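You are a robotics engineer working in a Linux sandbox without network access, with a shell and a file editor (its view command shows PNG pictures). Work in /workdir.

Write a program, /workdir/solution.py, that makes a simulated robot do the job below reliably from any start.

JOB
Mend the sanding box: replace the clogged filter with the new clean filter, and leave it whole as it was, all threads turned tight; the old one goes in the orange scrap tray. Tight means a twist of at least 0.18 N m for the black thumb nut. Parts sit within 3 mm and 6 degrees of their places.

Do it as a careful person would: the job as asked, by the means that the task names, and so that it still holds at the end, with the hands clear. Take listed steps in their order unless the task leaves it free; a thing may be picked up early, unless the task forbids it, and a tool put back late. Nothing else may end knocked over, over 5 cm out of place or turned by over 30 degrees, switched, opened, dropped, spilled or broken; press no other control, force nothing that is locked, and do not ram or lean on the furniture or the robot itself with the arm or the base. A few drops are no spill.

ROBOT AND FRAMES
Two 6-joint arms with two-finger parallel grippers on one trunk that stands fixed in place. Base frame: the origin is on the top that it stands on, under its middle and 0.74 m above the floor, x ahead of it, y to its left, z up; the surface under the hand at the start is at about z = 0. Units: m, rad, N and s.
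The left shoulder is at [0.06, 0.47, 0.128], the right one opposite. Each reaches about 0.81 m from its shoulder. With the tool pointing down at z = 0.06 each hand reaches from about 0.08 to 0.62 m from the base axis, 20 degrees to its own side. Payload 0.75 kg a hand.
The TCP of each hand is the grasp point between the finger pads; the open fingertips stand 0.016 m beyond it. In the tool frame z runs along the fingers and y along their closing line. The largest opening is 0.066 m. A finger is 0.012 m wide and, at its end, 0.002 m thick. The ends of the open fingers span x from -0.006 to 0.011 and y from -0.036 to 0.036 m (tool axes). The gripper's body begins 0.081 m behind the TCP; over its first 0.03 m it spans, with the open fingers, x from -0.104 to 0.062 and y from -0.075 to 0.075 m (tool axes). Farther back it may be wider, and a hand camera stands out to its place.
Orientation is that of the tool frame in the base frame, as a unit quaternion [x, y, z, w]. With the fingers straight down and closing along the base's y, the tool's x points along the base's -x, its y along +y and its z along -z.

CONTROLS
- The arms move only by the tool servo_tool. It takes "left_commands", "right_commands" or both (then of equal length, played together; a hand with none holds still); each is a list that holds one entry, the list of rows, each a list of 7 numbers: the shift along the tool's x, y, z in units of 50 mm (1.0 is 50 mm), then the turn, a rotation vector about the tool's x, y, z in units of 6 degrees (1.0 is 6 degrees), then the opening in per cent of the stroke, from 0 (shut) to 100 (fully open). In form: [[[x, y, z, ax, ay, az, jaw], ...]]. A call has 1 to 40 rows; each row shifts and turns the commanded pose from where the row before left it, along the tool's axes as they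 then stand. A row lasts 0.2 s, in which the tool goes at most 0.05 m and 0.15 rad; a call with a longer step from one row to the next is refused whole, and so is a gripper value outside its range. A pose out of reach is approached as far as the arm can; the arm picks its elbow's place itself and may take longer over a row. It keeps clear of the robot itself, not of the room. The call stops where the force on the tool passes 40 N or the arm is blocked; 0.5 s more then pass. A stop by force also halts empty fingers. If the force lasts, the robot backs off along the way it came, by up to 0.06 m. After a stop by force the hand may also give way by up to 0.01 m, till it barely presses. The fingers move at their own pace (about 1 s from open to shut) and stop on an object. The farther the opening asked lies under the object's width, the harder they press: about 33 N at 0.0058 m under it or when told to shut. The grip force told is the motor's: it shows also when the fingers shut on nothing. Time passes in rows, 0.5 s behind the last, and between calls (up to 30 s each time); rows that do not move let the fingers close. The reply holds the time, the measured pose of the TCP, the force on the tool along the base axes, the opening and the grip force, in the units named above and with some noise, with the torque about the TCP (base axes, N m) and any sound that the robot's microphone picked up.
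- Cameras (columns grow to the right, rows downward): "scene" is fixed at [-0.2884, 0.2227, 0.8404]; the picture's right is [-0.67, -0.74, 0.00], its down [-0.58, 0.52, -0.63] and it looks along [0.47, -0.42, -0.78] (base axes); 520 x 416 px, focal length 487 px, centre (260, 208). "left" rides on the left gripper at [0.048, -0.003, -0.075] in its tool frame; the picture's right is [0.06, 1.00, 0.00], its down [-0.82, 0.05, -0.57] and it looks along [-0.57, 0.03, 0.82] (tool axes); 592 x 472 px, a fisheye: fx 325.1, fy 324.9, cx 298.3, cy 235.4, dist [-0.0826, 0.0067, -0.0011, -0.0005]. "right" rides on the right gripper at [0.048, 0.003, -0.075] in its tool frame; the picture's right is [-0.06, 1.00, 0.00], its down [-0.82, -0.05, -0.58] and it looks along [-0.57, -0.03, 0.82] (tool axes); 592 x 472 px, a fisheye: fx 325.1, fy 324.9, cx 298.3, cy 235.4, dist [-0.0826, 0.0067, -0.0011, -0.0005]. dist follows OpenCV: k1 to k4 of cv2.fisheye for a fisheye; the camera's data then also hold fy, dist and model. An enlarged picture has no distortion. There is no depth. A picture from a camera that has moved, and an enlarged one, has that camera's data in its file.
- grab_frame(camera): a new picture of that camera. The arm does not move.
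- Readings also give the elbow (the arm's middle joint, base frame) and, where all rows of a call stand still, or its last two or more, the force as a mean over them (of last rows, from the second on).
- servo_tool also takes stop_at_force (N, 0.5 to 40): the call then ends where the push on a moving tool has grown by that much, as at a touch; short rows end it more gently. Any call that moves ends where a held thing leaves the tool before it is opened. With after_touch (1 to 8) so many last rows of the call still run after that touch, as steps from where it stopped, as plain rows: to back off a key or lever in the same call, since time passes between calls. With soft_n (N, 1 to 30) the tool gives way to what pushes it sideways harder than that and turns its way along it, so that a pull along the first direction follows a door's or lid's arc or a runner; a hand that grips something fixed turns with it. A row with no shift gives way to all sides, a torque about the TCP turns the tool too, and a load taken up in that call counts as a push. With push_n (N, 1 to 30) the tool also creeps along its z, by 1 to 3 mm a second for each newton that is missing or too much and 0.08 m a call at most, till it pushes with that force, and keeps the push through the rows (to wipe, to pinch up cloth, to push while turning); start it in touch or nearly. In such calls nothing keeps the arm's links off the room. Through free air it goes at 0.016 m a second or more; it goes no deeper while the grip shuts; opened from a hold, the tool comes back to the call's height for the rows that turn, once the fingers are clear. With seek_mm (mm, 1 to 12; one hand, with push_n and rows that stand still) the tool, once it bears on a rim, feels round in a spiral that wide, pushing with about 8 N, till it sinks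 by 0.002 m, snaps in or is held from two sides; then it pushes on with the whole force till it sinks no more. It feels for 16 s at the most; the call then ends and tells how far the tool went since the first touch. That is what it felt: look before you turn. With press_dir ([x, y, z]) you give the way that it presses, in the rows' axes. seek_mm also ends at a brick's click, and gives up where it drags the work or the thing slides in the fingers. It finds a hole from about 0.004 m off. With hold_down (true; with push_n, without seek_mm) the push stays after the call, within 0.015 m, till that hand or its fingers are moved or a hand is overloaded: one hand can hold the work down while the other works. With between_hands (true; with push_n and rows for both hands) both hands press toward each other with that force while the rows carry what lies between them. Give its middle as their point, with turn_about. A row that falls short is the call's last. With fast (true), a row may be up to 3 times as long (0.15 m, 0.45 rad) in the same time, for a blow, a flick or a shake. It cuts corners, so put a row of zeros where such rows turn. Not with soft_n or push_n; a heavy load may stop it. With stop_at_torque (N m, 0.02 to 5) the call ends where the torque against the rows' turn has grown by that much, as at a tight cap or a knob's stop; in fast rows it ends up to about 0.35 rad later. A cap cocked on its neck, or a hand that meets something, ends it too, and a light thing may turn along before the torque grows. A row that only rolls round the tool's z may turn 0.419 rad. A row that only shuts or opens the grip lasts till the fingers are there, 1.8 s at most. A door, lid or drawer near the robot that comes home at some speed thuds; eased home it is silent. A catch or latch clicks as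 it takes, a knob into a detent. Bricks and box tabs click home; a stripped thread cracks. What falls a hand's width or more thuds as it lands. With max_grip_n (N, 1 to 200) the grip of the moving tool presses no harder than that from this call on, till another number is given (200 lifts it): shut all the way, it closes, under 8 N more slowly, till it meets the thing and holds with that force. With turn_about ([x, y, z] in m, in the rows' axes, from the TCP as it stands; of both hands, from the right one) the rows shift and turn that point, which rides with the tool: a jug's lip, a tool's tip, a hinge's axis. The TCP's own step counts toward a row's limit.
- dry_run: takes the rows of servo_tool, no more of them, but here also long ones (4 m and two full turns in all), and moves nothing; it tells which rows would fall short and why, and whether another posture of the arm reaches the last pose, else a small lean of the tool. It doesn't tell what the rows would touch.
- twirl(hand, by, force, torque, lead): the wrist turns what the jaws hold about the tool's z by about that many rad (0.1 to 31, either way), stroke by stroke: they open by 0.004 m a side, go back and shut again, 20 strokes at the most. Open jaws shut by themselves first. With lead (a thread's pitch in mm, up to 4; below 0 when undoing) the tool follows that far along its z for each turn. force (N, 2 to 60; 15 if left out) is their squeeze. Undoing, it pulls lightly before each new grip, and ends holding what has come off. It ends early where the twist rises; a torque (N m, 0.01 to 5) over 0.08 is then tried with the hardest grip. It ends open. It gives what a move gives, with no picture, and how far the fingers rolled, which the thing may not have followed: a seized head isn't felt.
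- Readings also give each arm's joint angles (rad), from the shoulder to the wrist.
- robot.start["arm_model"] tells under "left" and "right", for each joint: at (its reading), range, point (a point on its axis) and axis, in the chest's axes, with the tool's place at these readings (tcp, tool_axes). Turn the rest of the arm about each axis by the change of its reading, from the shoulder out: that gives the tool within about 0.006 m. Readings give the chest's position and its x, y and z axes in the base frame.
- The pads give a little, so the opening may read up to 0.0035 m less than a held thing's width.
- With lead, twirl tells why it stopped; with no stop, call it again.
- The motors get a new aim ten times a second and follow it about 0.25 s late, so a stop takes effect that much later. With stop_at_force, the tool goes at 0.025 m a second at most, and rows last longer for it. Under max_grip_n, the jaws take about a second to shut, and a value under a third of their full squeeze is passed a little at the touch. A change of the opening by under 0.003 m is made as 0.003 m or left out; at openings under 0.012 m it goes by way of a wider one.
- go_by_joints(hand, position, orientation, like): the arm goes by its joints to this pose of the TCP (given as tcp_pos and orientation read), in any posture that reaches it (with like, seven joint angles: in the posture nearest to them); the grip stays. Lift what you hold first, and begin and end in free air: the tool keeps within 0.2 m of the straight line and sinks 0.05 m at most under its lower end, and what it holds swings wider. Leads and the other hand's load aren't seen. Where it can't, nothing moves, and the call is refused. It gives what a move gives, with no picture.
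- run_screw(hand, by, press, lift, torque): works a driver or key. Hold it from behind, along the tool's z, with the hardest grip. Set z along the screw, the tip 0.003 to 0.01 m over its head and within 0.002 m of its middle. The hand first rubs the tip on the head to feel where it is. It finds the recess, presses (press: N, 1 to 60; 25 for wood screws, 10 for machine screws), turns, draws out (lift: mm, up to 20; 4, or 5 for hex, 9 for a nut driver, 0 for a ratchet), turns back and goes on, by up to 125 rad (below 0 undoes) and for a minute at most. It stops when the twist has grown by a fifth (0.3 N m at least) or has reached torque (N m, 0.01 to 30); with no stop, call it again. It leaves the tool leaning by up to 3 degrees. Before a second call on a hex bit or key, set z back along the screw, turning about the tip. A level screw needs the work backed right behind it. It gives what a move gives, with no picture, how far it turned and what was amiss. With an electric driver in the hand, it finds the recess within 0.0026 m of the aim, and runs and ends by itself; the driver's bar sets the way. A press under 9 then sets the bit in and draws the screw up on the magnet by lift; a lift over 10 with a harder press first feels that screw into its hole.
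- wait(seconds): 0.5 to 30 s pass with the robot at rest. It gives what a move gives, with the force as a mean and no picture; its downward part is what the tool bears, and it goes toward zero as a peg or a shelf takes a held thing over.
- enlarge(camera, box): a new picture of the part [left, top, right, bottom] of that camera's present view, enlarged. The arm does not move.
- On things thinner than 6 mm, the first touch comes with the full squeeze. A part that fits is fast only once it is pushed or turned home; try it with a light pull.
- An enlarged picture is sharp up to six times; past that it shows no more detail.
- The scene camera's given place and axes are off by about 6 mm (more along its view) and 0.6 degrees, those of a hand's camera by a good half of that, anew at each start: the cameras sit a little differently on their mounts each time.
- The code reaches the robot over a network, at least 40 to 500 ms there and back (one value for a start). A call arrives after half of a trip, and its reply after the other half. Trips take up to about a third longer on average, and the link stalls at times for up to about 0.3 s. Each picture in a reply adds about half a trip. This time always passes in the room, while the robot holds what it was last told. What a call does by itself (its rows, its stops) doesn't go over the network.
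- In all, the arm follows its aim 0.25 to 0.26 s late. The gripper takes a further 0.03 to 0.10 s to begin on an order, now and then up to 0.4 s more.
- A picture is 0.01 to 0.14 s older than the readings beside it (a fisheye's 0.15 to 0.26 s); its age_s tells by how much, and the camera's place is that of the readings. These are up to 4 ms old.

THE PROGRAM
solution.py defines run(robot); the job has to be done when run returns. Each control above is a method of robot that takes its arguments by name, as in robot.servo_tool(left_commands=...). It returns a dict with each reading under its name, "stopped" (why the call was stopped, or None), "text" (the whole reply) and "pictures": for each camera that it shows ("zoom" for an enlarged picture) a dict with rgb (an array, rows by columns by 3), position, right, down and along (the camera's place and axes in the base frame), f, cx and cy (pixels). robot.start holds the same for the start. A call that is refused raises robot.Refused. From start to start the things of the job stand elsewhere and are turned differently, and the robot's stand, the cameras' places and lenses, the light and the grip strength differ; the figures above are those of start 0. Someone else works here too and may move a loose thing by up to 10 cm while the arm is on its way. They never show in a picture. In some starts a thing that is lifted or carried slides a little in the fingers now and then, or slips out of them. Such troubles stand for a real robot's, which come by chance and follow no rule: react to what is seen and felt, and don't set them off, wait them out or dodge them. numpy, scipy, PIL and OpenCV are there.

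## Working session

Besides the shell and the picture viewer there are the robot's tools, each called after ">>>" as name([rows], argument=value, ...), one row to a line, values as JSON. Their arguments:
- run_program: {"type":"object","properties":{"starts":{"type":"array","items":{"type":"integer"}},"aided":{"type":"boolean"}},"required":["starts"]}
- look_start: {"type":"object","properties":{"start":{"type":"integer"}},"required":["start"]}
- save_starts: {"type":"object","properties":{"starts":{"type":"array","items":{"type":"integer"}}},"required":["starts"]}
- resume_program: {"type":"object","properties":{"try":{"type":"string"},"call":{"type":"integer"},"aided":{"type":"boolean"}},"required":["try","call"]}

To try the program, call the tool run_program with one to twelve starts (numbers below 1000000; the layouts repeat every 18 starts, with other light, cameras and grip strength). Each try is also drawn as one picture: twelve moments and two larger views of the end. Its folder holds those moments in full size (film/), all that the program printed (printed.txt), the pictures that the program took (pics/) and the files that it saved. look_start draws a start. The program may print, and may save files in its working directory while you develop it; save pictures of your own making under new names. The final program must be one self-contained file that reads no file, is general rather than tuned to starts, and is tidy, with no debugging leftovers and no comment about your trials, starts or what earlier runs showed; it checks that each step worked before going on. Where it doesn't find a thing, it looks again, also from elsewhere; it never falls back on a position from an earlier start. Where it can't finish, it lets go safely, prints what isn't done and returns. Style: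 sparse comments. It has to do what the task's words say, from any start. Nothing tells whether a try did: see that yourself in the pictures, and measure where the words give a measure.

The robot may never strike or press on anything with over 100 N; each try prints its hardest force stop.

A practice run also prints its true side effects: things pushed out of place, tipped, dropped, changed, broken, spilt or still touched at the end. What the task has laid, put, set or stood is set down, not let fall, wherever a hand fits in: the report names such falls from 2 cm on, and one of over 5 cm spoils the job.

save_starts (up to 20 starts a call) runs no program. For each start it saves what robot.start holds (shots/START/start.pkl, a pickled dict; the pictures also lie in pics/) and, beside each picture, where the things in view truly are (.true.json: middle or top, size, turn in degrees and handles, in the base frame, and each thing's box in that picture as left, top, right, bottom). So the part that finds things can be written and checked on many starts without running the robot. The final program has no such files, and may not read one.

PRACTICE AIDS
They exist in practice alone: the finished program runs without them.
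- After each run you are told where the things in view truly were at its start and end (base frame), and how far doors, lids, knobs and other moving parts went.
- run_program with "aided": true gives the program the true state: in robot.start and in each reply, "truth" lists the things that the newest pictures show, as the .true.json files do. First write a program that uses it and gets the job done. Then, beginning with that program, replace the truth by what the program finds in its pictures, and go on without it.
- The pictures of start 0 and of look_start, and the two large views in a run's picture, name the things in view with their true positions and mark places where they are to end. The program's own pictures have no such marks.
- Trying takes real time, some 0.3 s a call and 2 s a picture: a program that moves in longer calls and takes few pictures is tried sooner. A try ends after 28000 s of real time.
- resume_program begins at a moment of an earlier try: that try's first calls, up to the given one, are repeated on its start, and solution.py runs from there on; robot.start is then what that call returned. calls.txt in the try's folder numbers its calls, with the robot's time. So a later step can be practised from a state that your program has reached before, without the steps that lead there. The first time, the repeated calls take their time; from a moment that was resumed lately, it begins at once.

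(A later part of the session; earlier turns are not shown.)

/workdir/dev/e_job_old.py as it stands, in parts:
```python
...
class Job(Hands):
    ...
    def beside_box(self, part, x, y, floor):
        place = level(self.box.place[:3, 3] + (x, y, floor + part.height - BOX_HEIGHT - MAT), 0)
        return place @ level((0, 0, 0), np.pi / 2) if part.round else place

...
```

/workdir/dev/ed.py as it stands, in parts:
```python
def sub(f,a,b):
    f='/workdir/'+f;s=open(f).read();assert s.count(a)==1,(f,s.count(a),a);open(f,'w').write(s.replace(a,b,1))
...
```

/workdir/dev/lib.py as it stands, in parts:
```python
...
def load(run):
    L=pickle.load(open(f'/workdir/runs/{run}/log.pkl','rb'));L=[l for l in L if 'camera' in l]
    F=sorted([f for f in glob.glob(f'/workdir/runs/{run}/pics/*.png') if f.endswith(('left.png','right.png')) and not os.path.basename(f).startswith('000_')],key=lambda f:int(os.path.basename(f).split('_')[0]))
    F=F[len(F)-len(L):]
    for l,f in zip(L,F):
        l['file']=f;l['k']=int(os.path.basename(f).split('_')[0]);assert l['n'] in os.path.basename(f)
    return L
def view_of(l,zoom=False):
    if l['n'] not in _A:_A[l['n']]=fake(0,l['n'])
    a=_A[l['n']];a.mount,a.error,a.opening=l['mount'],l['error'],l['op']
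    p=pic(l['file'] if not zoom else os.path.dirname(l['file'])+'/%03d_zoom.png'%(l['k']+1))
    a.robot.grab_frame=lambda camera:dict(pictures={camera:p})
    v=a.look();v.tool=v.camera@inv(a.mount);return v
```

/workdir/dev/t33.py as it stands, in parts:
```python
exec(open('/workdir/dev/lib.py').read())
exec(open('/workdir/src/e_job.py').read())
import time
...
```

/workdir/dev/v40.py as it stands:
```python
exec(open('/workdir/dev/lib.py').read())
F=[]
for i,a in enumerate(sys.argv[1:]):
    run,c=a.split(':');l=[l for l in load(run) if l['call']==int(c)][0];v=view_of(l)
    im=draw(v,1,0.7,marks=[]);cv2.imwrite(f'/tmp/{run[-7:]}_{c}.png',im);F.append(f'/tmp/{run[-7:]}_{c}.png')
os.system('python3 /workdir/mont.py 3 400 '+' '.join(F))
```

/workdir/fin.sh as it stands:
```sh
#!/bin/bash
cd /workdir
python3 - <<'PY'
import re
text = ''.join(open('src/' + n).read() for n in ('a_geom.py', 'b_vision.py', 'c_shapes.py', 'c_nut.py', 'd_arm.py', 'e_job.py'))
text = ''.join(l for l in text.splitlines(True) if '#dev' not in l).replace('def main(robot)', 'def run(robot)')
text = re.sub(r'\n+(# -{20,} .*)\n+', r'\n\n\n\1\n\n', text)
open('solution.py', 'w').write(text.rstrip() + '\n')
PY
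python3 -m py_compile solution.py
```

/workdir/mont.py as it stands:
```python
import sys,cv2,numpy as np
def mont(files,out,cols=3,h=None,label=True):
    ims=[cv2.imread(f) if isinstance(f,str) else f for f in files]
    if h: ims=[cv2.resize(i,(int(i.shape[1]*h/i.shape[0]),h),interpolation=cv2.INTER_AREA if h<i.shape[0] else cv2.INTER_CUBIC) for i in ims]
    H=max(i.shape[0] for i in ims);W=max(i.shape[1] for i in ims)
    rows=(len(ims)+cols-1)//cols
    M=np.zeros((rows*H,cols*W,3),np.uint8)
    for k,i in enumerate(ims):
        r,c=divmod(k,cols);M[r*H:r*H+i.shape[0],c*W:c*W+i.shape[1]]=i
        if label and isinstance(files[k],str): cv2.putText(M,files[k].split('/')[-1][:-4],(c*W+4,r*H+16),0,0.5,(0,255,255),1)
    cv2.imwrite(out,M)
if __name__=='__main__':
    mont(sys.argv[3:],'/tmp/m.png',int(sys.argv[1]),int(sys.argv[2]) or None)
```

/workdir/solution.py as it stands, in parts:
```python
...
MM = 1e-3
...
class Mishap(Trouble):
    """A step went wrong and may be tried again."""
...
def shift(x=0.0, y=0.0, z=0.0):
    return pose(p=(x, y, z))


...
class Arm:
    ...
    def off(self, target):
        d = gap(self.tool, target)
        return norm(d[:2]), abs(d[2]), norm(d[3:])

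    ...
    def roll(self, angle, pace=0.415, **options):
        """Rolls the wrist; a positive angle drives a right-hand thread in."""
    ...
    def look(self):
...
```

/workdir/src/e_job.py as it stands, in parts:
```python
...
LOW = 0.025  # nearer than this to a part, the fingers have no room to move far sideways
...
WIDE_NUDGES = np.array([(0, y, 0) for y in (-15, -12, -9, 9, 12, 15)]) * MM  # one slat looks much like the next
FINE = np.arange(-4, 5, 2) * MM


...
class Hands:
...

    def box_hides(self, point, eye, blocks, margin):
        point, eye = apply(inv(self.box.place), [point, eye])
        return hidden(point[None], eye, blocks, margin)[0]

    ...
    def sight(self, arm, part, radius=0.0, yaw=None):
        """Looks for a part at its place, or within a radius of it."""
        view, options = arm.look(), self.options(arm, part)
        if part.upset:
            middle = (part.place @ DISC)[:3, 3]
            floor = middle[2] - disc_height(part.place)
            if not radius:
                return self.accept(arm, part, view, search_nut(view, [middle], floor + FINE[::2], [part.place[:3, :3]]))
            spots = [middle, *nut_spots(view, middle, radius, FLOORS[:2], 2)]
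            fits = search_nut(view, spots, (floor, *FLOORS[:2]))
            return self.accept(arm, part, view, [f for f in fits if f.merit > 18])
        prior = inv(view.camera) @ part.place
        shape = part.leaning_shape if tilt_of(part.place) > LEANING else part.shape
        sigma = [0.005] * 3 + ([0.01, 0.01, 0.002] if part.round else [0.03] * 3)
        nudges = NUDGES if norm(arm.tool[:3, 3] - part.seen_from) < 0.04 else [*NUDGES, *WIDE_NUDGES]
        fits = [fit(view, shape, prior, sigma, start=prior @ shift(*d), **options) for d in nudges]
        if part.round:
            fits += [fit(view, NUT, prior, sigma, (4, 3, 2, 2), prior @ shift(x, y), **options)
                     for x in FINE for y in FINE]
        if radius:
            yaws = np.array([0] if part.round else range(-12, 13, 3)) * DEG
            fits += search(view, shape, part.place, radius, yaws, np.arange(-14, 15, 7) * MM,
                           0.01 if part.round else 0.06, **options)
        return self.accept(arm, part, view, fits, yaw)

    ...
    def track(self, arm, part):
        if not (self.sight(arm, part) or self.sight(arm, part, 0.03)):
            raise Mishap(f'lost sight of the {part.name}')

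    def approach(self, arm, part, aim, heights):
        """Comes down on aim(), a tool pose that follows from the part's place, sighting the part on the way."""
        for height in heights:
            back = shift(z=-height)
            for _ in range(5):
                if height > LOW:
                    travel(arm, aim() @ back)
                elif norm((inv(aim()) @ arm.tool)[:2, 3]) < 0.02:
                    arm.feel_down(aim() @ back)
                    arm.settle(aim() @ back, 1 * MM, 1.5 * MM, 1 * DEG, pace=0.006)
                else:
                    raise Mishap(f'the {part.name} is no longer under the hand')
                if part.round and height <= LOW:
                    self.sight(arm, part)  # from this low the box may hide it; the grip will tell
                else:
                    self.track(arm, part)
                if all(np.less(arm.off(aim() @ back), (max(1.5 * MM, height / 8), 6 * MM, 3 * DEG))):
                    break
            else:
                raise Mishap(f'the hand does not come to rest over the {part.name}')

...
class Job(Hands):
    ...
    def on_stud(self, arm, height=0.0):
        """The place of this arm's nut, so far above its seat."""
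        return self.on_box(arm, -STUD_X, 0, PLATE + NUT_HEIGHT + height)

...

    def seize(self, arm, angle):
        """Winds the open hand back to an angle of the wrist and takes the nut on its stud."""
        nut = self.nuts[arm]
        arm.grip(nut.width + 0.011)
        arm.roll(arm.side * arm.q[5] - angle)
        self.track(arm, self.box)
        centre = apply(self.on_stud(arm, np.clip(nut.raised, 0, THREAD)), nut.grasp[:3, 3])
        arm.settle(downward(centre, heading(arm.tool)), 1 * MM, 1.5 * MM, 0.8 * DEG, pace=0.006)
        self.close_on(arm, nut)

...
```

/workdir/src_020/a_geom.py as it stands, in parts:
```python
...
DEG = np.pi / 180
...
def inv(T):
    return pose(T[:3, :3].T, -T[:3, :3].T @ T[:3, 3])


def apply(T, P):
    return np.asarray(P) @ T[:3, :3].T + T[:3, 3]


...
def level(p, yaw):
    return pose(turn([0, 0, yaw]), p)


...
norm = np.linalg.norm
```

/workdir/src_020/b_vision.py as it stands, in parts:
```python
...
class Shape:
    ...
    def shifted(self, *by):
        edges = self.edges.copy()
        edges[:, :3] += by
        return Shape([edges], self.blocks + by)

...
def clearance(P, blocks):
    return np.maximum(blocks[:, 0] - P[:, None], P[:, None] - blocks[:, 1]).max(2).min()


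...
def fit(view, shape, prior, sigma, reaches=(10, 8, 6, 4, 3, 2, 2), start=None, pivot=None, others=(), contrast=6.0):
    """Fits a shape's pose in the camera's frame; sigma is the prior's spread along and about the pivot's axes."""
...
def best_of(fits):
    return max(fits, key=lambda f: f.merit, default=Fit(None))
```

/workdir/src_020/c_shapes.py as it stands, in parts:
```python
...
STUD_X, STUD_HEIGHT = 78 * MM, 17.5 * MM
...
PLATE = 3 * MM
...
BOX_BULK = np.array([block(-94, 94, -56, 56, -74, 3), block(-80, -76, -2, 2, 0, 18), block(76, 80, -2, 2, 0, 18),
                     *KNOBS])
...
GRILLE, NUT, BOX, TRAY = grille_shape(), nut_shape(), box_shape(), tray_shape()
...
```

View /tmp/m.png

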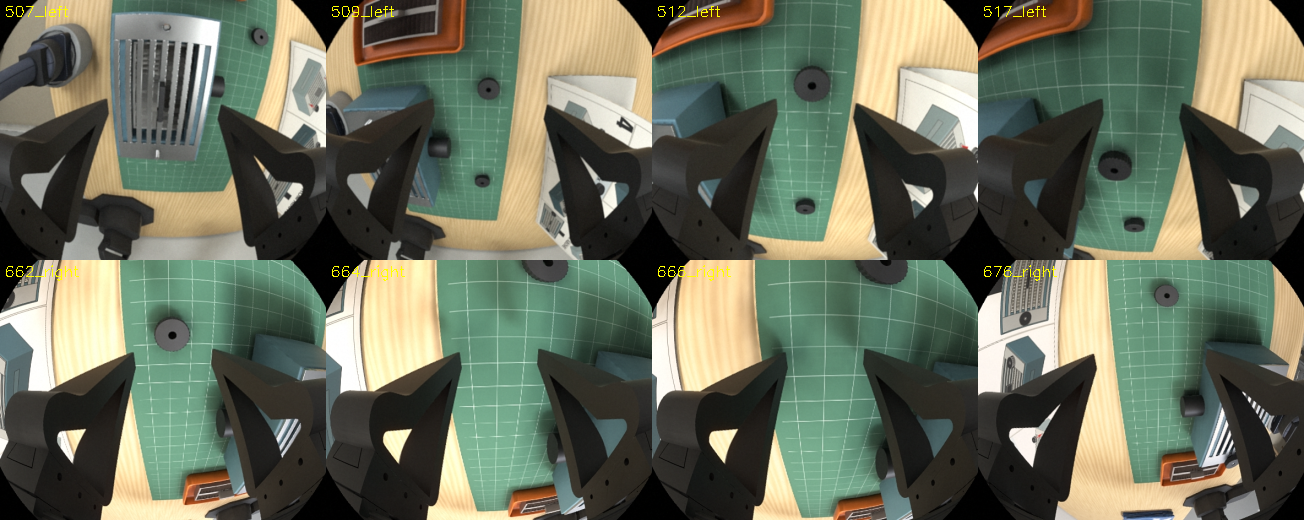

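```bash
cd /workdir; cat > /tmp/p.py <<'EOF'
exec(open('/workdir/dev/ed.py').read())
f='src/e_job.py'
sub(f,'''                if part.round and height <= LOW:
''','''                if part.round and height <= LOW and self.beside_box(part):
''')
sub(f,'''    def box_hides(self''','''    def beside_box(self, part):
        return clearance(apply(inv(self.box.place), [part.place[:3, 3]]), BOX_BULK) < 0.05

    def box_hides(self''')
EOF
python3 /tmp/p.py; ./mk.sh src/e_job.py; python3 dev/mock.py | tail -1; grep -n -A24 "def approach" src/e_job.py
```

```text
The sanding box is mended.
217:    def approach(self, arm, part, aim, heights):
218-        """Comes down on aim(), a tool pose that follows from the part's place, sighting the part on the way."""
219-        for height in heights:
220-            back = shift(z=-height)
221-            for _ in range(5):
222-                if height > LOW:
223-                    travel(arm, aim() @ back)
224-                elif norm((inv(aim()) @ arm.tool)[:2, 3]) < 0.02:
225-                    arm.feel_down(aim() @ back)
226-                    arm.settle(aim() @ back, 1 * MM, 1.5 * MM, 1 * DEG, pace=0.006)
227-                else:
228-                    raise Mishap(f'the {part.name} is no longer under the hand')
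229-                if part.round and height <= LOW and self.beside_box(part):
230-                    self.sight(arm, part)  # from this low the box may hide it; the grip will tell
231-                else:
232-                    self.track(arm, part)
233-                if all(np.less(arm.off(aim() @ back), (max(1.5 * MM, height / 8), 6 * MM, 3 * DEG))):
234-                    break
235-            else:
236-                raise Mishap(f'the hand does not come to rest over the {part.name}')
237-
238-    def close_on(self, arm, part):
239-        arm.grip(0)
240-        if not -(15 * MM if part.upset else 2 * MM) < arm.opening - part.width < (4 * MM if part.upset else 2 * MM):
241-            raise Mishap(f'the fingers missed the {part.name}')
```

>>> run_program(starts=[402,403,404,405,406,407,408,409,410,411,412,413])

```text
start 402: the program ran to its end; ended at 1176 s after 768 calls; force stops 0; side effects: none; picture: runs/025_start402/film.png
truly, at the start (base frame, m): clean filter middle [0.098, -0.294, 0.03], turned 144.0 degrees; slatted grille middle [0.16, -0.045, 0.095], turned -90.0 degrees; black thumb nut middle [0.16, 0.033, 0.094], turned -90.0 degrees; black thumb nut middle [0.16, -0.123, 0.094], turned -90.0 degrees; clogged filter middle [0.16, -0.045, 0.062], turned -90.0 degrees; scrap tray top [0.185, 0.155, 0.014], turned -90.0 degrees; sanding box middle [0.175, -0.045, 0.056], turned -90.0 degrees; sanding box leaflet middle [0.494, -0.037, 0.133], turned -98.0 degrees; repair board middle [0.21, -0.045, 0.005], turned -90.0 degrees; orange scrap tray middle [0.185, 0.155, 0.023], turned -90.0 degrees
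truly, at the end (base frame, m): clean filter middle [0.16, -0.044, 0.062], turned 90.0 degrees; slatted grille middle [0.161, -0.045, 0.094], turned -90.0 degrees; black thumb nut middle [0.16, 0.034, 0.094], turned -160.0 degrees; black thumb nut middle [0.16, -0.122, 0.094], turned -173.0 degrees; clogged filter middle [0.184, 0.157, 0.034], turned 0.0 degrees; scrap tray top [0.185, 0.155, 0.014], turned -90.0 degrees; orange scrap tray middle [0.185, 0.155, 0.023], turned -90.0 degrees; sanding box middle [0.175, -0.044, 0.056], turned -90.0 degrees; repair board middle [0.21, -0.045, 0.005], turned -90.0 degrees; folded blue t-shirt middle [0.31, 0.653, 0.031], turned -89.0 degrees; folded blue t-shirt middle [0.313, 0.657, 0.01], turned -91.0 degrees; sanding box leaflet middle [0.494, -0.037, 0.133], turned -98.0 degrees
The left nut is tight: the wrist reads 0.39 N m.
The right nut is tight: the wrist reads 0.40 N m.
The sanding box is mended.

start 403: the program ran to its end; ended at 1182 s after 720 calls; force stops 0; side effects: none; picture: runs/025_start403/film.png
truly, at the start (base frame, m): clean filter middle [0.083, -0.286, 0.03], turned -15.0 degrees; slatted grille middle [0.16, -0.045, 0.095], turned -90.0 degrees; black thumb nut middle [0.16, 0.033, 0.094], turned -90.0 degrees; black thumb nut middle [0.16, -0.123, 0.094], turned -90.0 degrees; clogged filter middle [0.16, -0.045, 0.062], turned -90.0 degrees; scrap tray top [0.185, 0.155, 0.014], turned -90.0 degrees; folded blue t-shirt middle [0.31, 0.653, 0.031], turned -89.0 degrees; sanding box leaflet middle [0.518, -0.08, 0.133], turned -80.0 degrees; folded blue t-shirt middle [0.313, 0.657, 0.01], turned -91.0 degrees; repair board middle [0.21, -0.045, 0.005],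 turned -90.0 degrees; sanding box middle [0.175, -0.045, 0.056], turned -90.0 degrees; orange scrap tray middle [0.185, 0.155, 0.023], turned -90.0 degrees
truly, at the end (base frame, m): clean filter middle [0.161, -0.044, 0.062], turned -90.0 degrees; slatted grille middle [0.161, -0.044, 0.094], turned -90.0 degrees; black thumb nut middle [0.161, 0.034, 0.094], turned -155.0 degrees; black thumb nut middle [0.161, -0.122, 0.094], turned -155.0 degrees; clogged filter middle [0.186, 0.154, 0.034], turned 0.0 degrees; scrap tray top [0.185, 0.156, 0.014], turned -90.0 degrees; orange scrap tray middle [0.185, 0.156, 0.023], turned -90.0 degrees; sanding box middle [0.176, -0.044, 0.056], turned -90.0 degrees; repair board middle [0.21, -0.044, 0.005], turned -90.0 degrees; sanding box leaflet middle [0.518, -0.08, 0.133], turned -80.0 degrees
The left nut is tight: the wrist reads 0.37 N m.
The right nut is tight: the wrist reads 0.34 N m.
The sanding box is mended.

start 404: the program ran to its end; ended at 1319 s after 840 calls; force stops 0; side effects: none; picture: runs/025_start404/film.png
truly, at the start (base frame, m): clean filter middle [0.138, -0.323, 0.03], turned -50.0 degrees; slatted grille middle [0.16, -0.045, 0.095], turned -90.0 degrees; black thumb nut middle [0.16, 0.033, 0.094], turned -90.0 degrees; black thumb nut middle [0.16, -0.123, 0.094], turned -90.0 degrees; clogged filter middle [0.16, -0.045, 0.062], turned -90.0 degrees; scrap tray top [0.185, 0.155, 0.014], turned -90.0 degrees; folded blue t-shirt middle [0.31, 0.653, 0.031], turned -89.0 degrees; folded blue t-shirt middle [0.313, 0.657, 0.01], turned -91.0 degrees; sanding box middle [0.175, -0.045, 0.056], turned -90.0 degrees; repair board middle [0.21, -0.045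, 0.005], turned -90.0 degrees; sanding box leaflet middle [0.491, 0.037, 0.133], turned -91.0 degrees
truly, at the end (base frame, m): clean filter middle [0.161, -0.045, 0.062], turned -90.0 degrees; slatted grille middle [0.161, -0.046, 0.094], turned -90.0 degrees; black thumb nut middle [0.16, 0.033, 0.094], turned -172.0 degrees; black thumb nut middle [0.161, -0.123, 0.094], turned -165.0 degrees; clogged filter middle [0.183, 0.154, 0.034], turned -1.0 degrees; scrap tray top [0.185, 0.155, 0.014], turned -90.0 degrees; orange scrap tray middle [0.185, 0.155, 0.023], turned -90.0 degrees; sanding box middle [0.176, -0.045, 0.056], turned -90.0 degrees; repair board middle [0.21, -0.045, 0.005], turned -90.0 degrees; folded blue t-shirt middle [0.31, 0.653, 0.031], turned -89.0 degrees; folded blue t-shirt middle [0.313, 0.657, 0.01], turned -91.0 degrees; sanding box leaflet middle [0.491, 0.037, 0.133], turned -91.0 degrees
The left nut is tight: the wrist reads 0.32 N m.
The right nut is tight: the wrist reads 0.41 N m.
The sanding box is mended.

start 405: the program ran to its end; ended at 1112 s after 748 calls; force stops 0; side effects: none; picture: runs/025_start405/film.png
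truly, at the start (base frame, m): clean filter middle [0.114, -0.312, 0.03], turned -40.0 degrees; slatted grille middle [0.16, -0.045, 0.095], turned -90.0 degrees; black thumb nut middle [0.16, 0.033, 0.094], turned -90.0 degrees; black thumb nut middle [0.16, -0.123, 0.094], turned -90.0 degrees; clogged filter middle [0.16, -0.045, 0.062], turned -90.0 degrees; scrap tray top [0.185, 0.155, 0.014], turned -90.0 degrees; folded blue t-shirt middle [0.31, 0.653, 0.031], turned -89.0 degrees; folded blue t-shirt middle [0.313, 0.657, 0.01], turned -91.0 degrees; sanding box middle [0.175, -0.045, 0.056], turned -90.0 degrees; repair board middle [0.21, -0.045, 0.005], turned -90.0 degrees; sanding box leaflet middle [0.526, -0.003, 0.133], turned -99.0 degrees; orange scrap tray middle [0.185, 0.155, 0.023], turned -90.0 degrees
truly, at the end (base frame, m): clean filter middle [0.161, -0.043, 0.062], turned -90.0 degrees; slatted grille middle [0.161, -0.043, 0.094], turned -90.0 degrees; black thumb nut middle [0.16, 0.034, 0.094], turned -173.0 degrees; black thumb nut middle [0.16, -0.122, 0.094], turned -163.0 degrees; clogged filter middle [0.184, 0.155, 0.034], turned 0.0 degrees; scrap tray top [0.185, 0.156, 0.014], turned -90.0 degrees; orange scrap tray middle [0.185, 0.156, 0.023], turned -90.0 degrees; sanding box middle [0.175, -0.044, 0.056], turned -90.0 degrees; repair board middle [0.21, -0.044, 0.005], turned -90.0 degrees; folded blue t-shirt middle [0.31, 0.653, 0.031], turned -89.0 degrees; folded blue t-shirt middle [0.313, 0.657, 0.01], turned -91.0 degrees
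The left nut is tight: the wrist reads 0.41 N m.
The right nut is tight: the wrist reads 0.39 N m.
The sanding box is mended.

start 406: the program ran to its end; ended at 1097 s after 738 calls; force stops 0; side effects: none; picture: runs/025_start406/film.png
truly, at the start (base frame, m): clean filter middle [0.184, -0.269, 0.03], turned -145.0 degrees; slatted grille middle [0.16, -0.045, 0.095], turned -90.0 degrees; black thumb nut middle [0.16, 0.033, 0.094], turned -90.0 degrees; black thumb nut middle [0.16, -0.123, 0.094], turned -90.0 degrees; clogged filter middle [0.16, -0.045, 0.062], turned -90.0 degrees; folded blue t-shirt middle [0.31, 0.653, 0.031], turned -89.0 degrees; folded blue t-shirt middle [0.313, 0.657, 0.01], turned -91.0 degrees; sanding box leaflet middle [0.508, 0.012, 0.133], turned -99.0 degrees; sanding box middle [0.175, -0.045, 0.056], turned -90.0 degrees; repair board middle [0.21, -0.045, 0.005], turned -90.0 degrees; orange scrap tray middle [0.185, 0.155, 0.023], turned -90.0 degrees
truly, at the end (base frame, m): clean filter middle [0.161, -0.044, 0.062], turned -90.0 degrees; slatted grille middle [0.162, -0.045, 0.094], turned -90.0 degrees; black thumb nut middle [0.161, 0.033, 0.094], turned -77.0 degrees; black thumb nut middle [0.161, -0.123, 0.094], turned -161.0 degrees; clogged filter middle [0.184, 0.153, 0.034], turned 0.0 degrees; scrap tray top [0.186, 0.155, 0.014], turned -90.0 degrees; orange scrap tray middle [0.186, 0.155, 0.023], turned -90.0 degrees; sanding box middle [0.176, -0.045, 0.056], turned -90.0 degrees; repair board middle [0.211, -0.045, 0.005], turned -90.0 degrees; folded blue t-shirt middle [0.31, 0.653, 0.031], turned -89.0 degrees; sanding box leaflet middle [0.508, 0.012,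 0.133], turned -99.0 degrees
Trying again: lost sight of the left nut.
The left nut is tight: the wrist reads 0.33 N m.
The right nut is tight: the wrist reads 0.41 N m.
The sanding box is mended.

start 407: the program ran to its end; ended at 1355 s after 858 calls; force stops 0; side effects: none; picture: runs/025_start407/film.png
truly, at the start (base frame, m): clean filter middle [0.126, -0.231, 0.03], turned 24.0 degrees; slatted grille middle [0.16, -0.045, 0.095], turned -90.0 degrees; black thumb nut middle [0.16, 0.033, 0.094], turned -90.0 degrees; black thumb nut middle [0.16, -0.123, 0.094], turned -90.0 degrees; clogged filter middle [0.16, -0.045, 0.062], turned -90.0 degrees; scrap tray top [0.185, 0.155, 0.014], turned -90.0 degrees; sanding box middle [0.175, -0.045, 0.056], turned -90.0 degrees; sanding box leaflet middle [0.496, -0.017, 0.133], turned -92.0 degrees; repair board middle [0.21, -0.045, 0.005], turned -90.0 degrees; orange scrap tray middle [0.185, 0.155, 0.023], turned -90.0 degrees
truly, at the end (base frame, m): clean filter middle [0.162, -0.046, 0.062], turned 89.0 degrees; slatted grille middle [0.162, -0.047, 0.094], turned -90.0 degrees; black thumb nut middle [0.162, 0.032, 0.094], turned -165.0 degrees; black thumb nut middle [0.161, -0.124, 0.094], turned -166.0 degrees; clogged filter middle [0.186, 0.154, 0.034], turned 1.0 degrees; scrap tray top [0.186, 0.154, 0.014], turned -90.0 degrees; orange scrap tray middle [0.186, 0.154, 0.023], turned -90.0 degrees; sanding box middle [0.176, -0.046, 0.056], turned -90.0 degrees; repair board middle [0.211, -0.046, 0.005], turned -90.0 degrees; folded blue t-shirt middle [0.31, 0.653, 0.031], turned -89.0 degrees; folded blue t-shirt middle [0.313, 0.657, 0.01], turned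 -91.0 degrees; sanding box leaflet middle [0.496, -0.017, 0.133], turned -92.0 degrees
The left nut is tight: the wrist reads 0.34 N m.
The right nut is tight: the wrist reads 0.32 N m.
The sanding box is mended.

start 408: the program ran to its end; ended at 1269 s after 797 calls; force stops 0; side effects: none; picture: runs/025_start408/film.png
truly, at the start (base frame, m): clean filter middle [0.081, -0.206, 0.03], turned 166.0 degrees; slatted grille middle [0.16, -0.045, 0.095], turned -90.0 degrees; black thumb nut middle [0.16, 0.033, 0.094], turned -90.0 degrees; black thumb nut middle [0.16, -0.123, 0.094], turned -90.0 degrees; clogged filter middle [0.16, -0.045, 0.062], turned -90.0 degrees; scrap tray top [0.185, 0.155, 0.014], turned -90.0 degrees; orange scrap tray middle [0.185, 0.155, 0.023], turned -90.0 degrees; sanding box middle [0.175, -0.045, 0.056], turned -90.0 degrees; repair board middle [0.21, -0.045, 0.005], turned -90.0 degrees; sanding box leaflet middle [0.499, -0.078, 0.133], turned -97.0 degrees
truly, at the end (base frame, m): clean filter middle [0.161, -0.045, 0.062], turned 90.0 degrees; slatted grille middle [0.161, -0.047, 0.094], turned -90.0 degrees; black thumb nut middle [0.161, 0.032, 0.094], turned -170.0 degrees; black thumb nut middle [0.161, -0.124, 0.094], turned -170.0 degrees; clogged filter middle [0.185, 0.153, 0.034], turned 0.0 degrees; scrap tray top [0.185, 0.154, 0.014], turned -90.0 degrees; orange scrap tray middle [0.185, 0.154, 0.023], turned -90.0 degrees; sanding box middle [0.176, -0.046, 0.056], turned -90.0 degrees; repair board middle [0.21, -0.045, 0.005], turned -90.0 degrees; sanding box leaflet middle [0.499, -0.078, 0.133], turned -97.0 degrees
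The left nut is tight: the wrist reads 0.38 N m.
The right nut is tight: the wrist reads 0.38 N m.
The sanding box is mended.

start 409: the program ran to its end; ended at 1129 s after 682 calls; force stops 0; side effects: none; picture: runs/025_start409/film.png
truly, at the start (base frame, m): clean filter middle [0.077, -0.198, 0.029], turned -26.0 degrees; slatted grille middle [0.16, 0.005, 0.095], turned -90.0 degrees; black thumb nut middle [0.16, 0.083, 0.094], turned -90.0 degrees; black thumb nut middle [0.16, -0.073, 0.094], turned -90.0 degrees; clogged filter middle [0.16, 0.005, 0.062], turned -90.0 degrees; scrap tray top [0.185, 0.205, 0.014], turned -90.0 degrees; sanding box leaflet middle [0.502, -0.101, 0.133], turned -79.0 degrees; sanding box middle [0.175, 0.005, 0.056], turned -90.0 degrees; repair board middle [0.21, 0.005, 0.005], turned -90.0 degrees; orange scrap tray middle [0.185, 0.205, 0.023], turned -90.0 degrees
truly, at the end (base frame, m): clean filter middle [0.16, 0.005, 0.062], turned -90.0 degrees; slatted grille middle [0.16, 0.006, 0.094], turned -90.0 degrees; black thumb nut middle [0.16, 0.084, 0.094], turned -157.0 degrees; black thumb nut middle [0.16, -0.072, 0.094], turned -165.0 degrees; clogged filter middle [0.183, 0.206, 0.034], turned -1.0 degrees; scrap tray top [0.185, 0.205, 0.014], turned -90.0 degrees; orange scrap tray middle [0.185, 0.205, 0.023], turned -90.0 degrees; sanding box leaflet middle [0.502, -0.101, 0.133], turned -79.0 degrees; sanding box middle [0.175, 0.006, 0.056], turned -90.0 degrees; repair board middle [0.21, 0.005, 0.005], turned -90.0 degrees
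The left nut is tight: the wrist reads 0.45 N m.
The right nut is tight: the wrist reads 0.39 N m.
The sanding box is mended.

start 410: the program ran to its end; ended at 1284 s after 793 calls; force stops 0; side effects: none; picture: runs/025_start410/film.png
truly, at the start (base frame, m): clean filter middle [0.199, -0.305, 0.03], turned -78.0 degrees; slatted grille middle [0.16, -0.045, 0.095], turned -90.0 degrees; black thumb nut middle [0.16, 0.033, 0.094], turned -90.0 degrees; black thumb nut middle [0.16, -0.123, 0.094], turned -90.0 degrees; clogged filter middle [0.16, -0.045, 0.062], turned -90.0 degrees; scrap tray top [0.185, 0.155, 0.014], turned -90.0 degrees; sanding box leaflet middle [0.512, -0.023, 0.133], turned -83.0 degrees; sanding box middle [0.175, -0.045, 0.056], turned -90.0 degrees; repair board middle [0.21, -0.045, 0.005], turned -90.0 degrees; orange scrap tray middle [0.185, 0.155, 0.023], turned -90.0 degrees
truly, at the end (base frame, m): clean filter middle [0.16, -0.045, 0.062], turned -90.0 degrees; slatted grille middle [0.161, -0.046, 0.094], turned -90.0 degrees; black thumb nut middle [0.16, 0.032, 0.094], turned -161.0 degrees; black thumb nut middle [0.16, -0.124, 0.094], turned -172.0 degrees; clogged filter middle [0.184, 0.156, 0.034], turned 0.0 degrees; scrap tray top [0.185, 0.155, 0.014], turned -90.0 degrees; orange scrap tray middle [0.185, 0.155, 0.023], turned -90.0 degrees; sanding box middle [0.175, -0.046, 0.056], turned -90.0 degrees; repair board middle [0.21, -0.045, 0.005], turned -90.0 degrees; sanding box leaflet middle [0.512, -0.023, 0.133], turned -83.0 degrees
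The left nut is tight: the wrist reads 0.37 N m.
The right nut is tight: the wrist reads 0.35 N m.
The sanding box is mended.

start 411: the program ran to its end; ended at 1185 s after 905 calls; force stops 0; side effects: none; picture: runs/025_start411/film.png
truly, at the start (base frame, m): clean filter middle [0.196, -0.301, 0.03], turned -175.0 degrees; slatted grille middle [0.16, -0.045, 0.095], turned -90.0 degrees; black thumb nut middle [0.16, 0.033, 0.094], turned -90.0 degrees; black thumb nut middle [0.16, -0.123, 0.094], turned -90.0 degrees; clogged filter middle [0.16, -0.045, 0.062], turned -90.0 degrees; scrap tray top [0.185, 0.155, 0.014], turned -90.0 degrees; sanding box middle [0.175, -0.045, 0.056], turned -90.0 degrees; sanding box leaflet middle [0.524, -0.146, 0.133], turned -98.0 degrees; repair board middle [0.21, -0.045, 0.005], turned -90.0 degrees; orange scrap tray middle [0.185, 0.155, 0.023], turned -90.0 degrees
truly, at the end (base frame, m): clean filter middle [0.157, -0.045, 0.062], turned -93.0 degrees; slatted grille middle [0.158, -0.046, 0.094], turned -92.0 degrees; black thumb nut middle [0.16, 0.032, 0.094], turned -164.0 degrees; black thumb nut middle [0.154, -0.124, 0.094], turned -178.0 degrees; clogged filter middle [0.184, 0.158, 0.034], turned 0.0 degrees; scrap tray top [0.185, 0.155, 0.014], turned -90.0 degrees; orange scrap tray middle [0.185, 0.155, 0.023], turned -90.0 degrees; sanding box middle [0.172, -0.046, 0.056], turned -92.0 degrees; repair board middle [0.21, -0.045, 0.005], turned -90.0 degrees; sanding box leaflet middle [0.524, -0.146, 0.133], turned -98.0 degrees; folded blue t-shirt middle [0.31, 0.653, 0.031], turned -89.0 degrees; folded blue t-shirt middle [0.313, 0.657, 0.01], turned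 -91.0 degrees
The left nut is tight: the wrist reads 0.38 N m.
Trying again: the right hand presses against something.
The right nut is tight: the wrist reads 0.40 N m.
The sanding box is mended.

start 412: the program ran to its end; ended at 1333 s after 864 calls; force stops 0; side effects: none; picture: runs/025_start412/film.png
truly, at the start (base frame, m): clean filter middle [0.167, -0.268, 0.03], turned -44.0 degrees; slatted grille middle [0.16, -0.045, 0.095], turned -90.0 degrees; black thumb nut middle [0.16, 0.033, 0.094], turned -90.0 degrees; black thumb nut middle [0.16, -0.123, 0.094], turned -90.0 degrees; clogged filter middle [0.16, -0.045, 0.062], turned -90.0 degrees; scrap tray top [0.185, 0.155, 0.014], turned -90.0 degrees; sanding box middle [0.175, -0.045, 0.056], turned -90.0 degrees; sanding box leaflet middle [0.474, -0.086, 0.133], turned -92.0 degrees; repair board middle [0.21, -0.045, 0.005], turned -90.0 degrees; orange scrap tray middle [0.185, 0.155, 0.023], turned -90.0 degrees
truly, at the end (base frame, m): clean filter middle [0.159, -0.045, 0.062], turned -90.0 degrees; slatted grille middle [0.16, -0.047, 0.094], turned -90.0 degrees; black thumb nut middle [0.16, 0.032, 0.094], turned -170.0 degrees; black thumb nut middle [0.159, -0.124, 0.094], turned 179.0 degrees; clogged filter middle [0.187, 0.153, 0.034], turned 1.0 degrees; scrap tray top [0.185, 0.154, 0.014], turned -90.0 degrees; orange scrap tray middle [0.185, 0.154, 0.023], turned -90.0 degrees; sanding box middle [0.175, -0.046, 0.056], turned -90.0 degrees; repair board middle [0.21, -0.046, 0.005], turned -90.0 degrees; sanding box leaflet middle [0.474, -0.086, 0.133], turned -92.0 degrees; folded blue t-shirt middle [0.31, 0.653, 0.031], turned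 -89.0 degrees; folded blue t-shirt middle [0.313, 0.657, 0.01], turned -91.0 degrees
Trying again: lost sight of the grille.
The left nut is tight: the wrist reads 0.36 N m.
The right nut is tight: the wrist reads 0.30 N m.
The sanding box is mended.

start 413: the program ran to its end; ended at 1194 s after 842 calls; force stops 0; side effects: none; picture: runs/025_start413/film.png
truly, at the start (base frame, m): clean filter middle [0.106, -0.297, 0.03], turned 138.0 degrees; slatted grille middle [0.16, -0.045, 0.095], turned -90.0 degrees; black thumb nut middle [0.16, 0.033, 0.094], turned -90.0 degrees; black thumb nut middle [0.16, -0.123, 0.094], turned -90.0 degrees; clogged filter middle [0.16, -0.045, 0.062], turned -90.0 degrees; scrap tray top [0.185, 0.155, 0.014], turned -90.0 degrees; folded blue t-shirt middle [0.31, 0.653, 0.031], turned -89.0 degrees; folded blue t-shirt middle [0.313, 0.657, 0.01], turned -91.0 degrees; orange scrap tray middle [0.185, 0.155, 0.023], turned -90.0 degrees; repair board middle [0.21, -0.045, 0.005], turned -90.0 degrees
truly, at the end (base frame, m): clean filter middle [0.16, -0.043, 0.062], turned 90.0 degrees; slatted grille middle [0.161, -0.043, 0.094], turned -90.0 degrees; black thumb nut middle [0.16, 0.035, 0.094], turned -157.0 degrees; black thumb nut middle [0.16, -0.121, 0.094], turned -160.0 degrees; clogged filter middle [0.186, 0.155, 0.034], turned 0.0 degrees; scrap tray top [0.185, 0.156, 0.014], turned -90.0 degrees; orange scrap tray middle [0.185, 0.156, 0.023], turned -90.0 degrees; sanding box middle [0.175, -0.043, 0.056], turned -90.0 degrees; repair board middle [0.21, -0.044, 0.005], turned -90.0 degrees; folded blue t-shirt middle [0.31, 0.653, 0.031], turned -89.0 degrees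; sanding box leaflet middle [0.513, 0.043, 0.133], turned -81.0 degrees
Trying again: lost sight of the grille.
The left nut is tight: the wrist reads 0.33 N m.
The right nut is tight: the wrist reads 0.38 N m.
The sanding box is mended.
```

```bash
cd /workdir; cp final_023.py solution.py; grep -B9 -A5 "MISHAP" runs/025_start411/notes.txt | cut -c1-170; for s in 406 412 413; do echo == $s; grep -B4 -A6 "MISHAP" runs/025_start$s/notes.txt | grep -v "sees box" | cut -c1-110; done
```

```text
825 1086 r sees box 0.69 274 [154.77 -45.04  81.3 ] 96.15 tilt 0.2 err [ 0.98  2.39 -0.9 ]
830 1099 r stroke 0.13 5.38 26.1 [ 0.47 -0.34  7.77] [0.7 0.2 3.7] 0.03 []
833 1103 r sees box 0.69 269 [155.25 -45.06  81.37] 95.97 tilt 0.07 err [ 0.95  2.19 -0.9 ]
837 1115 r stroke -0.72 5.39 26.9 [-0.46 -0.1   4.58] [-0.3 -3.4  6.6] 0.07 []
840 1119 r sees box 0.68 273 [151.89 -45.22  81.16] 98.29 tilt 0.07 err [ 0.91  2.25 -0.9 ]
845 1125 right stopped stopped in row 5 (right hand): the torque grew by the amount asked; the commanded pose is now the measured one
845 1125 r stroke -0.8 0.47 26.9 [-0.04  0.24  8.33] [-0.6 -2.1  1.5] -0.19 []
849 1128 r sees box 0.57 462 [149.31 -44.94  79.74] 91.31 tilt 0.7 err [ 0.84  2.26 -0.9 ]
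850 1128 r nut height 0.16 73 [0.15 0.11 9.98] []
856 1136 MISHAP the right hand presses against something
863 1144 r sees box 0.76 569 [160.19 -41.18  82.37] 88.51 tilt 0.3 err [ 1.24  2.84 -0.9 ]
866 1147 r sees box 0.73 480 [155.23 -46.64  77.61] 91.39 tilt 0.15 err [0.89 2.97 1.53]
868 1148 r sees box 0.74 474 [154.05 -46.53  79.47] 91.56 tilt 0.1 err [0.99 2.85 1.53]
870 1150 r sees box 0.72 487 [154.51 -45.9   81.2 ] 91.43 tilt 0.05 err [1.02 2.75 1.54]
873 1153 r sees box 0.69 483 [154.59 -45.44  80.85] 91.45 tilt 0.27 err [1.   2.7  1.53]
== 406
461 642 stance [270.97   0.  ] axis [0. 0. 1.] []
464 646 l sees left nut 0.69 95 [301.74  45.45  23.86] -89.03 tilt 0.04 err [-1.09  0.06  1.04]
466 648 l sees left nut 0.18 96 [302.8   49.07  23.19] -89.03 tilt 0.05 err [-1.09  0.06  1.04]
467 648 l sees left nut 0.19 94 [321.05  50.8   26.25] -89.03 tilt 0.06 err [-1.09  0.06  1.04]
467 648 MISHAP lost sight of the left nut
476 662 l sees left nut 0.67 98 [269.13  -1.2   20.99] -89.03 tilt 0.06 err [-1.01  0.16  1.04]
476 662 stance [180.99   0.  ] axis [0. 0. 1.] []
479 668 l sees left nut 0.69 93 [267.81   0.3   23.97] -179.01 tilt 0.09 err [-1.01  0.16  1.04]
482 672 l sees left nut 0.57 94 [267.89   0.18  24.24] -179.01 tilt 0.22 err [-1.01  0.16  1.04]
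484 675 l sees left nut 0.56 94 [267.5    0.19  22.09] -179.01 tilt 0.28 err [-1.01  0.16  1.04]
== 412
463 686 l sees grille 0.73 573 [271.83 325.59  -0.1 ] 1.34 tilt 1.95 err [ 0.34  2.83 -0.83]
466 691 l sees grille 0.51 362 [273.34 323.53   1.74] 0.37 tilt 1.69 err [ 0.34  2.83 -0.83]
469 695 l sees grille 0.12 338 [270.4  326.67   1.49] 1.7 tilt 2.67 err [ 0.34  2.83 -0.83]
470 695 l sees grille 0.17 348 [300.48 296.82   3.88] 1.86 tilt 0.58 err [ 0.34  2.83 -0.83]
470 695 MISHAP lost sight of the grille
486 722 l sees grille 0.67 572 [364.68 337.54   0.44] 3.04 tilt 1.92 err [ 0.36  2.92 -0.83]
489 728 l sees grille 0.68 370 [363.82 333.29   0.69] 2.04 tilt 2.19 err [ 0.36  2.92 -0.83]
492 732 l sees grille 0.68 333 [363.72 332.12   1.84] 1.77 tilt 2.16 err [ 0.36  2.92 -0.83]
== 413
485 653 l sees grille 0.71 573 [269.72 326.53   0.08] 1.28 tilt 1.17 err [-1.02  1.61 -1.68]
489 658 l sees grille 0.11 361 [269.17 330.34   2.12] -0.15 tilt 2.42 err [-1.02  1.61 -1.68]
490 658 l sees grille 0.2 384 [299.13 354.74   2.75] -0.11 tilt 1.52 err [-1.02  1.61 -1.68]
490 658 MISHAP lost sight of the grille
507 685 l sees grille 0.61 572 [350.52 348.78  -0.35] 1.16 tilt 1.28 err [-1.08  1.67 -1.68]
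510 689 l sees grille 0.66 356 [350.5  342.73  -0.59] -0.15 tilt 1.35 err [-1.08  1.67 -1.68]
512 691 l sees grille 0.65 352 [349.88 341.92   1.46] -0.32 tilt 1.52 err [-1.08  1.67 -1.68]
```

```bash
cd /workdir; awk '$1>=823 && $1<=860' runs/025_start411/trace.txt | cut -c1-190; python3 dev/v40.py 025_start411:833 025_start411:840 025_start411:849 && echo ok
```

```text
826 1087.6 r step [ 162.2 -122.4  108.8] miss [-1.01  0.21  1.58  0.32  0.    0.51] lead [ -3. -17.  -7.   2.   2.  -2.] F [-0.5  0.5 -2.6] op 37.1
827 1088.8 r step [ 163.  -122.3  108.4] miss [-0.21  0.31  1.18  0.15 -0.19  0.1 ] lead [-6. 17. -7. -2.  2.  2.] F [-1.1 -3.   1. ] op 37.1
829 1090.5 r step [ 163.7 -122.6  107.9] miss [-0.   -0.    1.5   0.04 -0.1  -0.11] lead [-2. 20.  8.  2. -6. -4.] F [ 1.1 -1.9  8.9] op 26.1
834 1104.6 r step [ 162.4 -122.9  105.1] miss [-0.95 -0.24 -1.35 -0.28  0.19  0.36] lead [ -3. -17.   4.   2.  -2.  -2.] F [ 0.5  2.5 -1.6] op 37.1
836 1106.3 r step [ 163.2 -123.   105.3] miss [-0.   -0.1   1.5   0.01 -0.    0.26] lead [-1. 19.  9.  2. -7.  5.] F [-1.6 -6.6  6.8] op 26.9
841 1120.4 r step [ 163.2 -120.   106.8] miss [0.06 2.43 0.73 0.09 0.03 0.6 ] lead [ -2. -17.  -7.  -2.   2.   6.] F [ 0.3  0.9 -2.7] op 37.8
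842 1121.4 r step [ 163.4 -122.2  107.4] miss [ 0.26  0.23  1.33  0.07 -0.22  0.19] lead [ -3. -17.   7.  -2.  -2.   2.] F [ 1.8  4.8 -0.2] op 37.8
844 1123.5 r step [ 163.1 -122.6  107.5] miss [ 0.1  -0.    1.5   0.05 -0.11 -0.  ] lead [-2. 20.  8. -0. -6. -2.] F [ 1.1 -0.4 11.6] op 26.9
848 1128.5 r step [ 162.4 -122.9  104.2] miss [-0.74 -0.47 -1.87 -0.33  0.4  -0.59] lead [-2. 17. -7.  2.  2.  2.] F [-0.7 -4.  -0.9] op 37.8
851 1130.6 r step [ 157.4 -123.5  106. ] miss [ 6.55 -0.75 -1.41 -0.19 -0.57 -0.26] lead [  2. -17.   7.  -2.   2.   2.] F [ 7.2  7.4 -2.5] op 38.6
852 1131.8 r step [ 155.6 -123.9  106.5] miss [ 4.75 -1.15 -0.91 -0.19 -0.9  -0.27] lead [  2. -17.   7.   7.   7.   2.] F [10.9  5.7 -4.8] op 39.0
853 1133.0 r step [ 152.1 -124.2  107.7] miss [ 1.25 -1.45  0.29 -0.19 -0.25 -0.01] lead [  2. -17.  -9.   2.   2.  -2.] F [ 9.3 -2.3 -5.2] op 39.0
854 1134.2 r step [ 151.8 -123.8  108. ] miss [ 0.95 -1.05  0.59 -0.2  -0.09 -0.34] lead [ 3. 17. -7.  2. -7. -6.] F [ 8.  -8.6 -1.7] op 39.0
855 1134.9 r step [ 151.5 -123.4  108. ] miss [ 0.65 -0.65  0.59 -0.04 -0.08 -0.5 ] lead [ 5. 19. -5.  4. -2. -6.] F [ 9.7 -7.9  0. ] op 39.4
856 1135.7 r step [ 151.5 -123.3  108. ] miss [-0.   0.1 -0.  -0.  -0.  -0. ] lead [ 1. 12. -4.  2. -2. -1.] F [ 9.4 -7.3 -3. ] op 39.0
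858 1138.4 r step [ 137.6 -117.9  119.6] miss [-7.7   3.8   1.5   0.82  0.97  0.47] lead [ -6. -17.  -7.  -7.   2.  -2.] F [ 0.6  0.4 -3. ] op 51.1
859 1139.8 r step [ 140.2 -121.8  126.3] miss [-5.1  -0.1  -1.8   0.01  0.81  0.33] lead [ -2. -17.  -7.  -2.   2.   6.] F [ 0.1  1.1 -2.7] op 51.1
860 1141.1 r step [ 146.8 -120.7  138.1] miss [ 1.5   1.   -0.   -0.17 -0.32 -0.32] lead [ -2. -17.  -7.  -2.   2.   2.] F [ 1.3  0.5 -1.8] op 51.1
ok
```

View /tmp/m.png

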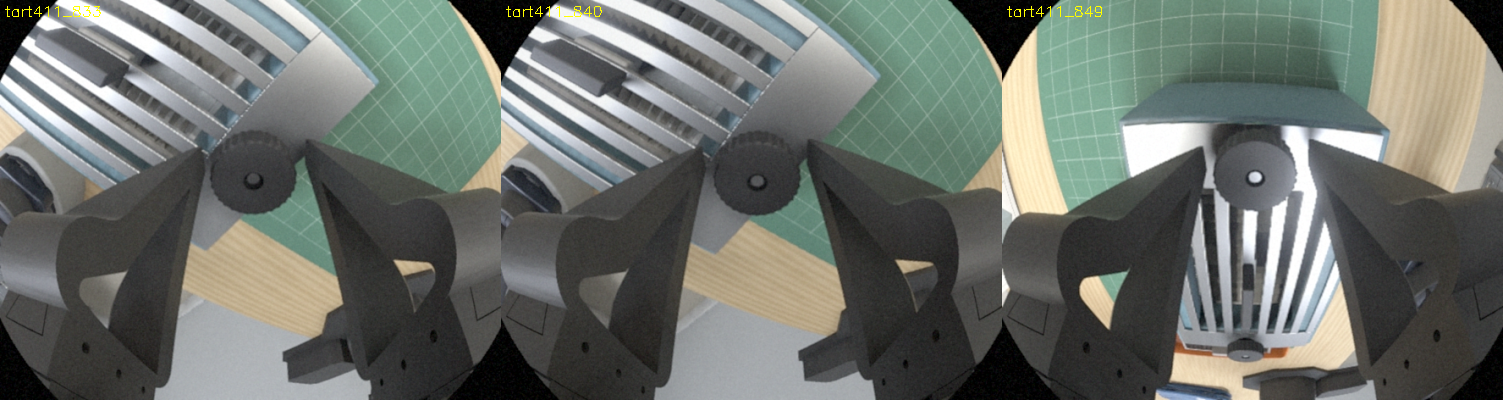

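```bash
cd /workdir; cat > dev/t51.py <<'EOF'
exec(open('/workdir/dev/lib.py').read())
COVERED = GRILLE.shifted(0, 0, PLATE)
rows=[]
for d in sorted(sum((glob.glob('/workdir/runs/'+g) for g in sys.argv[2:]),[])):
    run=os.path.basename(d)
    try:L=load(run)
    except Exception: continue
    for l in L:
        if 'found' not in l or l['part']!='box' or not l['covered'] or l['prior'] is None or l['share']<0.38: continue
        if (inv(l['found'])@l['camera'])[2,3]>0.135: continue
        v=view_of(l); T=inv(v.camera)@l['found']; prior=inv(v.camera)@l['prior']; M=l['mount']
        others=[(NUT,inv(M)@l['held'])] if l['load'] else []
        sg=[0.005]*3+[0.03]*3
        a=fit(v,COVERED,prior,sg,start=T,others=others)
        b=best_of(fit(v,COVERED,prior,sg,start=inv(M)@level((0,0,0),r*DEG)@M@prior,others=others) for r in (-8,-4,4,8))
        lat=lambda T:min(norm((inv(T)@inv(M))[:2,3]-(s*STUD_X,0)) for s in (1,-1))*1e3
        rows.append((run,l['call'],a.share,b.share,b.merit/a.merit,norm((inv(a.T)@b.T)[:3,3])*1e3,lat(a.T),lat(b.T),(inv(l['found'])@l['camera'])[2,3]*1e3))
pickle.dump(rows,open(sys.argv[1],'wb'))
EOF
(timeout 570 python3 dev/t51.py /tmp/a.pkl '025_start*' '021_start38' & timeout 570 python3 dev/t51.py /tmp/b.pkl '017_start*' '024_start*'; wait); python3 - <<'EOF'
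import pickle,numpy as np
R=pickle.load(open('/tmp/a.pkl','rb'))+pickle.load(open('/tmp/b.pkl','rb'))
print(len(R))
print('changed by >2mm and winning:')
for x in R:
    if x[5]>2 and x[4]>0.93: print(x[0],x[1],*['%.2f'%v for v in x[2:]])
low=[x for x in R if x[8]<110 and x[6]<30]
print(len(low),np.percentile([x[6] for x in low],[50,90,99,99.9]).round(1),[(x[0],x[1],round(x[6],1)) for x in sorted(low,key=lambda x:-x[6])[:8]])
EOF
```

```text
1545
changed by >2mm and winning:
021_start38 648 0.60 0.69 1.31 12.25 12.17 0.20 98.89
025_start411 849 0.61 0.70 1.26 12.25 11.05 1.21 96.20
1236 [1.2 2.3 3.3 9.4] [('021_start38', 648, np.float64(12.2)), ('025_start411', 849, np.float64(11.0)), ('024_start216', 742, np.float64(4.2)), ('024_start216', 733, np.float64(4.1)), ('025_start404', 678, np.float64(4.0)), ('017_start112', 627, np.float64(4.0)), ('025_start402', 738, np.float64(3.9)), ('017_start119', 210, np.float64(3.8))]
```

```bash
cd /workdir; cat > /tmp/p.py <<'EOF'
exec(open('/workdir/dev/ed.py').read())
f='src/e_job.py'
sub(f,'''FINE = np.arange(-4, 5, 2) * MM
''','''ROLLS = np.array([-8, -4, 4, 8]) * DEG  # by which the wrist may stand off its reading
FINE = np.arange(-4, 5, 2) * MM
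''')
sub(f,'''        fits = [fit(view, shape, prior, sigma, start=prior @ shift(*d), **options) for d in nudges]
''','''        starts = [prior @ shift(*d) for d in nudges]
        starts += [inv(arm.mount) @ level((0, 0, 0), roll) @ arm.mount @ prior for roll in ROLLS]
        fits = [fit(view, shape, prior, sigma, start=start, **options) for start in starts]
''')
sub(f,'''    def seize(self, arm, angle):
''','''    def track_stud(self, arm):
        self.track(arm, self.box)
        if arm.off(self.on_stud(arm))[0] > 8 * MM:
            raise Mishap(f'the stud is not between the {arm.name} fingers')

    def seize(self, arm, angle):
''')
sub(f,'''        arm.roll(arm.side * arm.q[5] - angle)
        self.track(arm, self.box)
''','''        arm.roll(arm.side * arm.q[5] - angle)
        self.track_stud(arm)
''')
sub(f,'''            self.track(arm, self.box)
            view = arm.look()
''','''            self.track_stud(arm)
            view = arm.look()
''')
EOF
python3 /tmp/p.py; ./mk.sh src/e_job.py; python3 dev/mock.py | tail -1; ./fin.sh; awk 'length>120{print FILENAME": "FNR": "length}' solution.py; grep -n "note(\|DEV\|truth\|open(\|trace(\|keep(\|seen(\|#dev" solution.py; md5sum solution.py; rm -rf src_021; cp -r src src_021; cp solution.py final_026.py
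```

```text
The sanding box is mended.
c918ba5f154880e5f0b9974a72308148  solution.py
```

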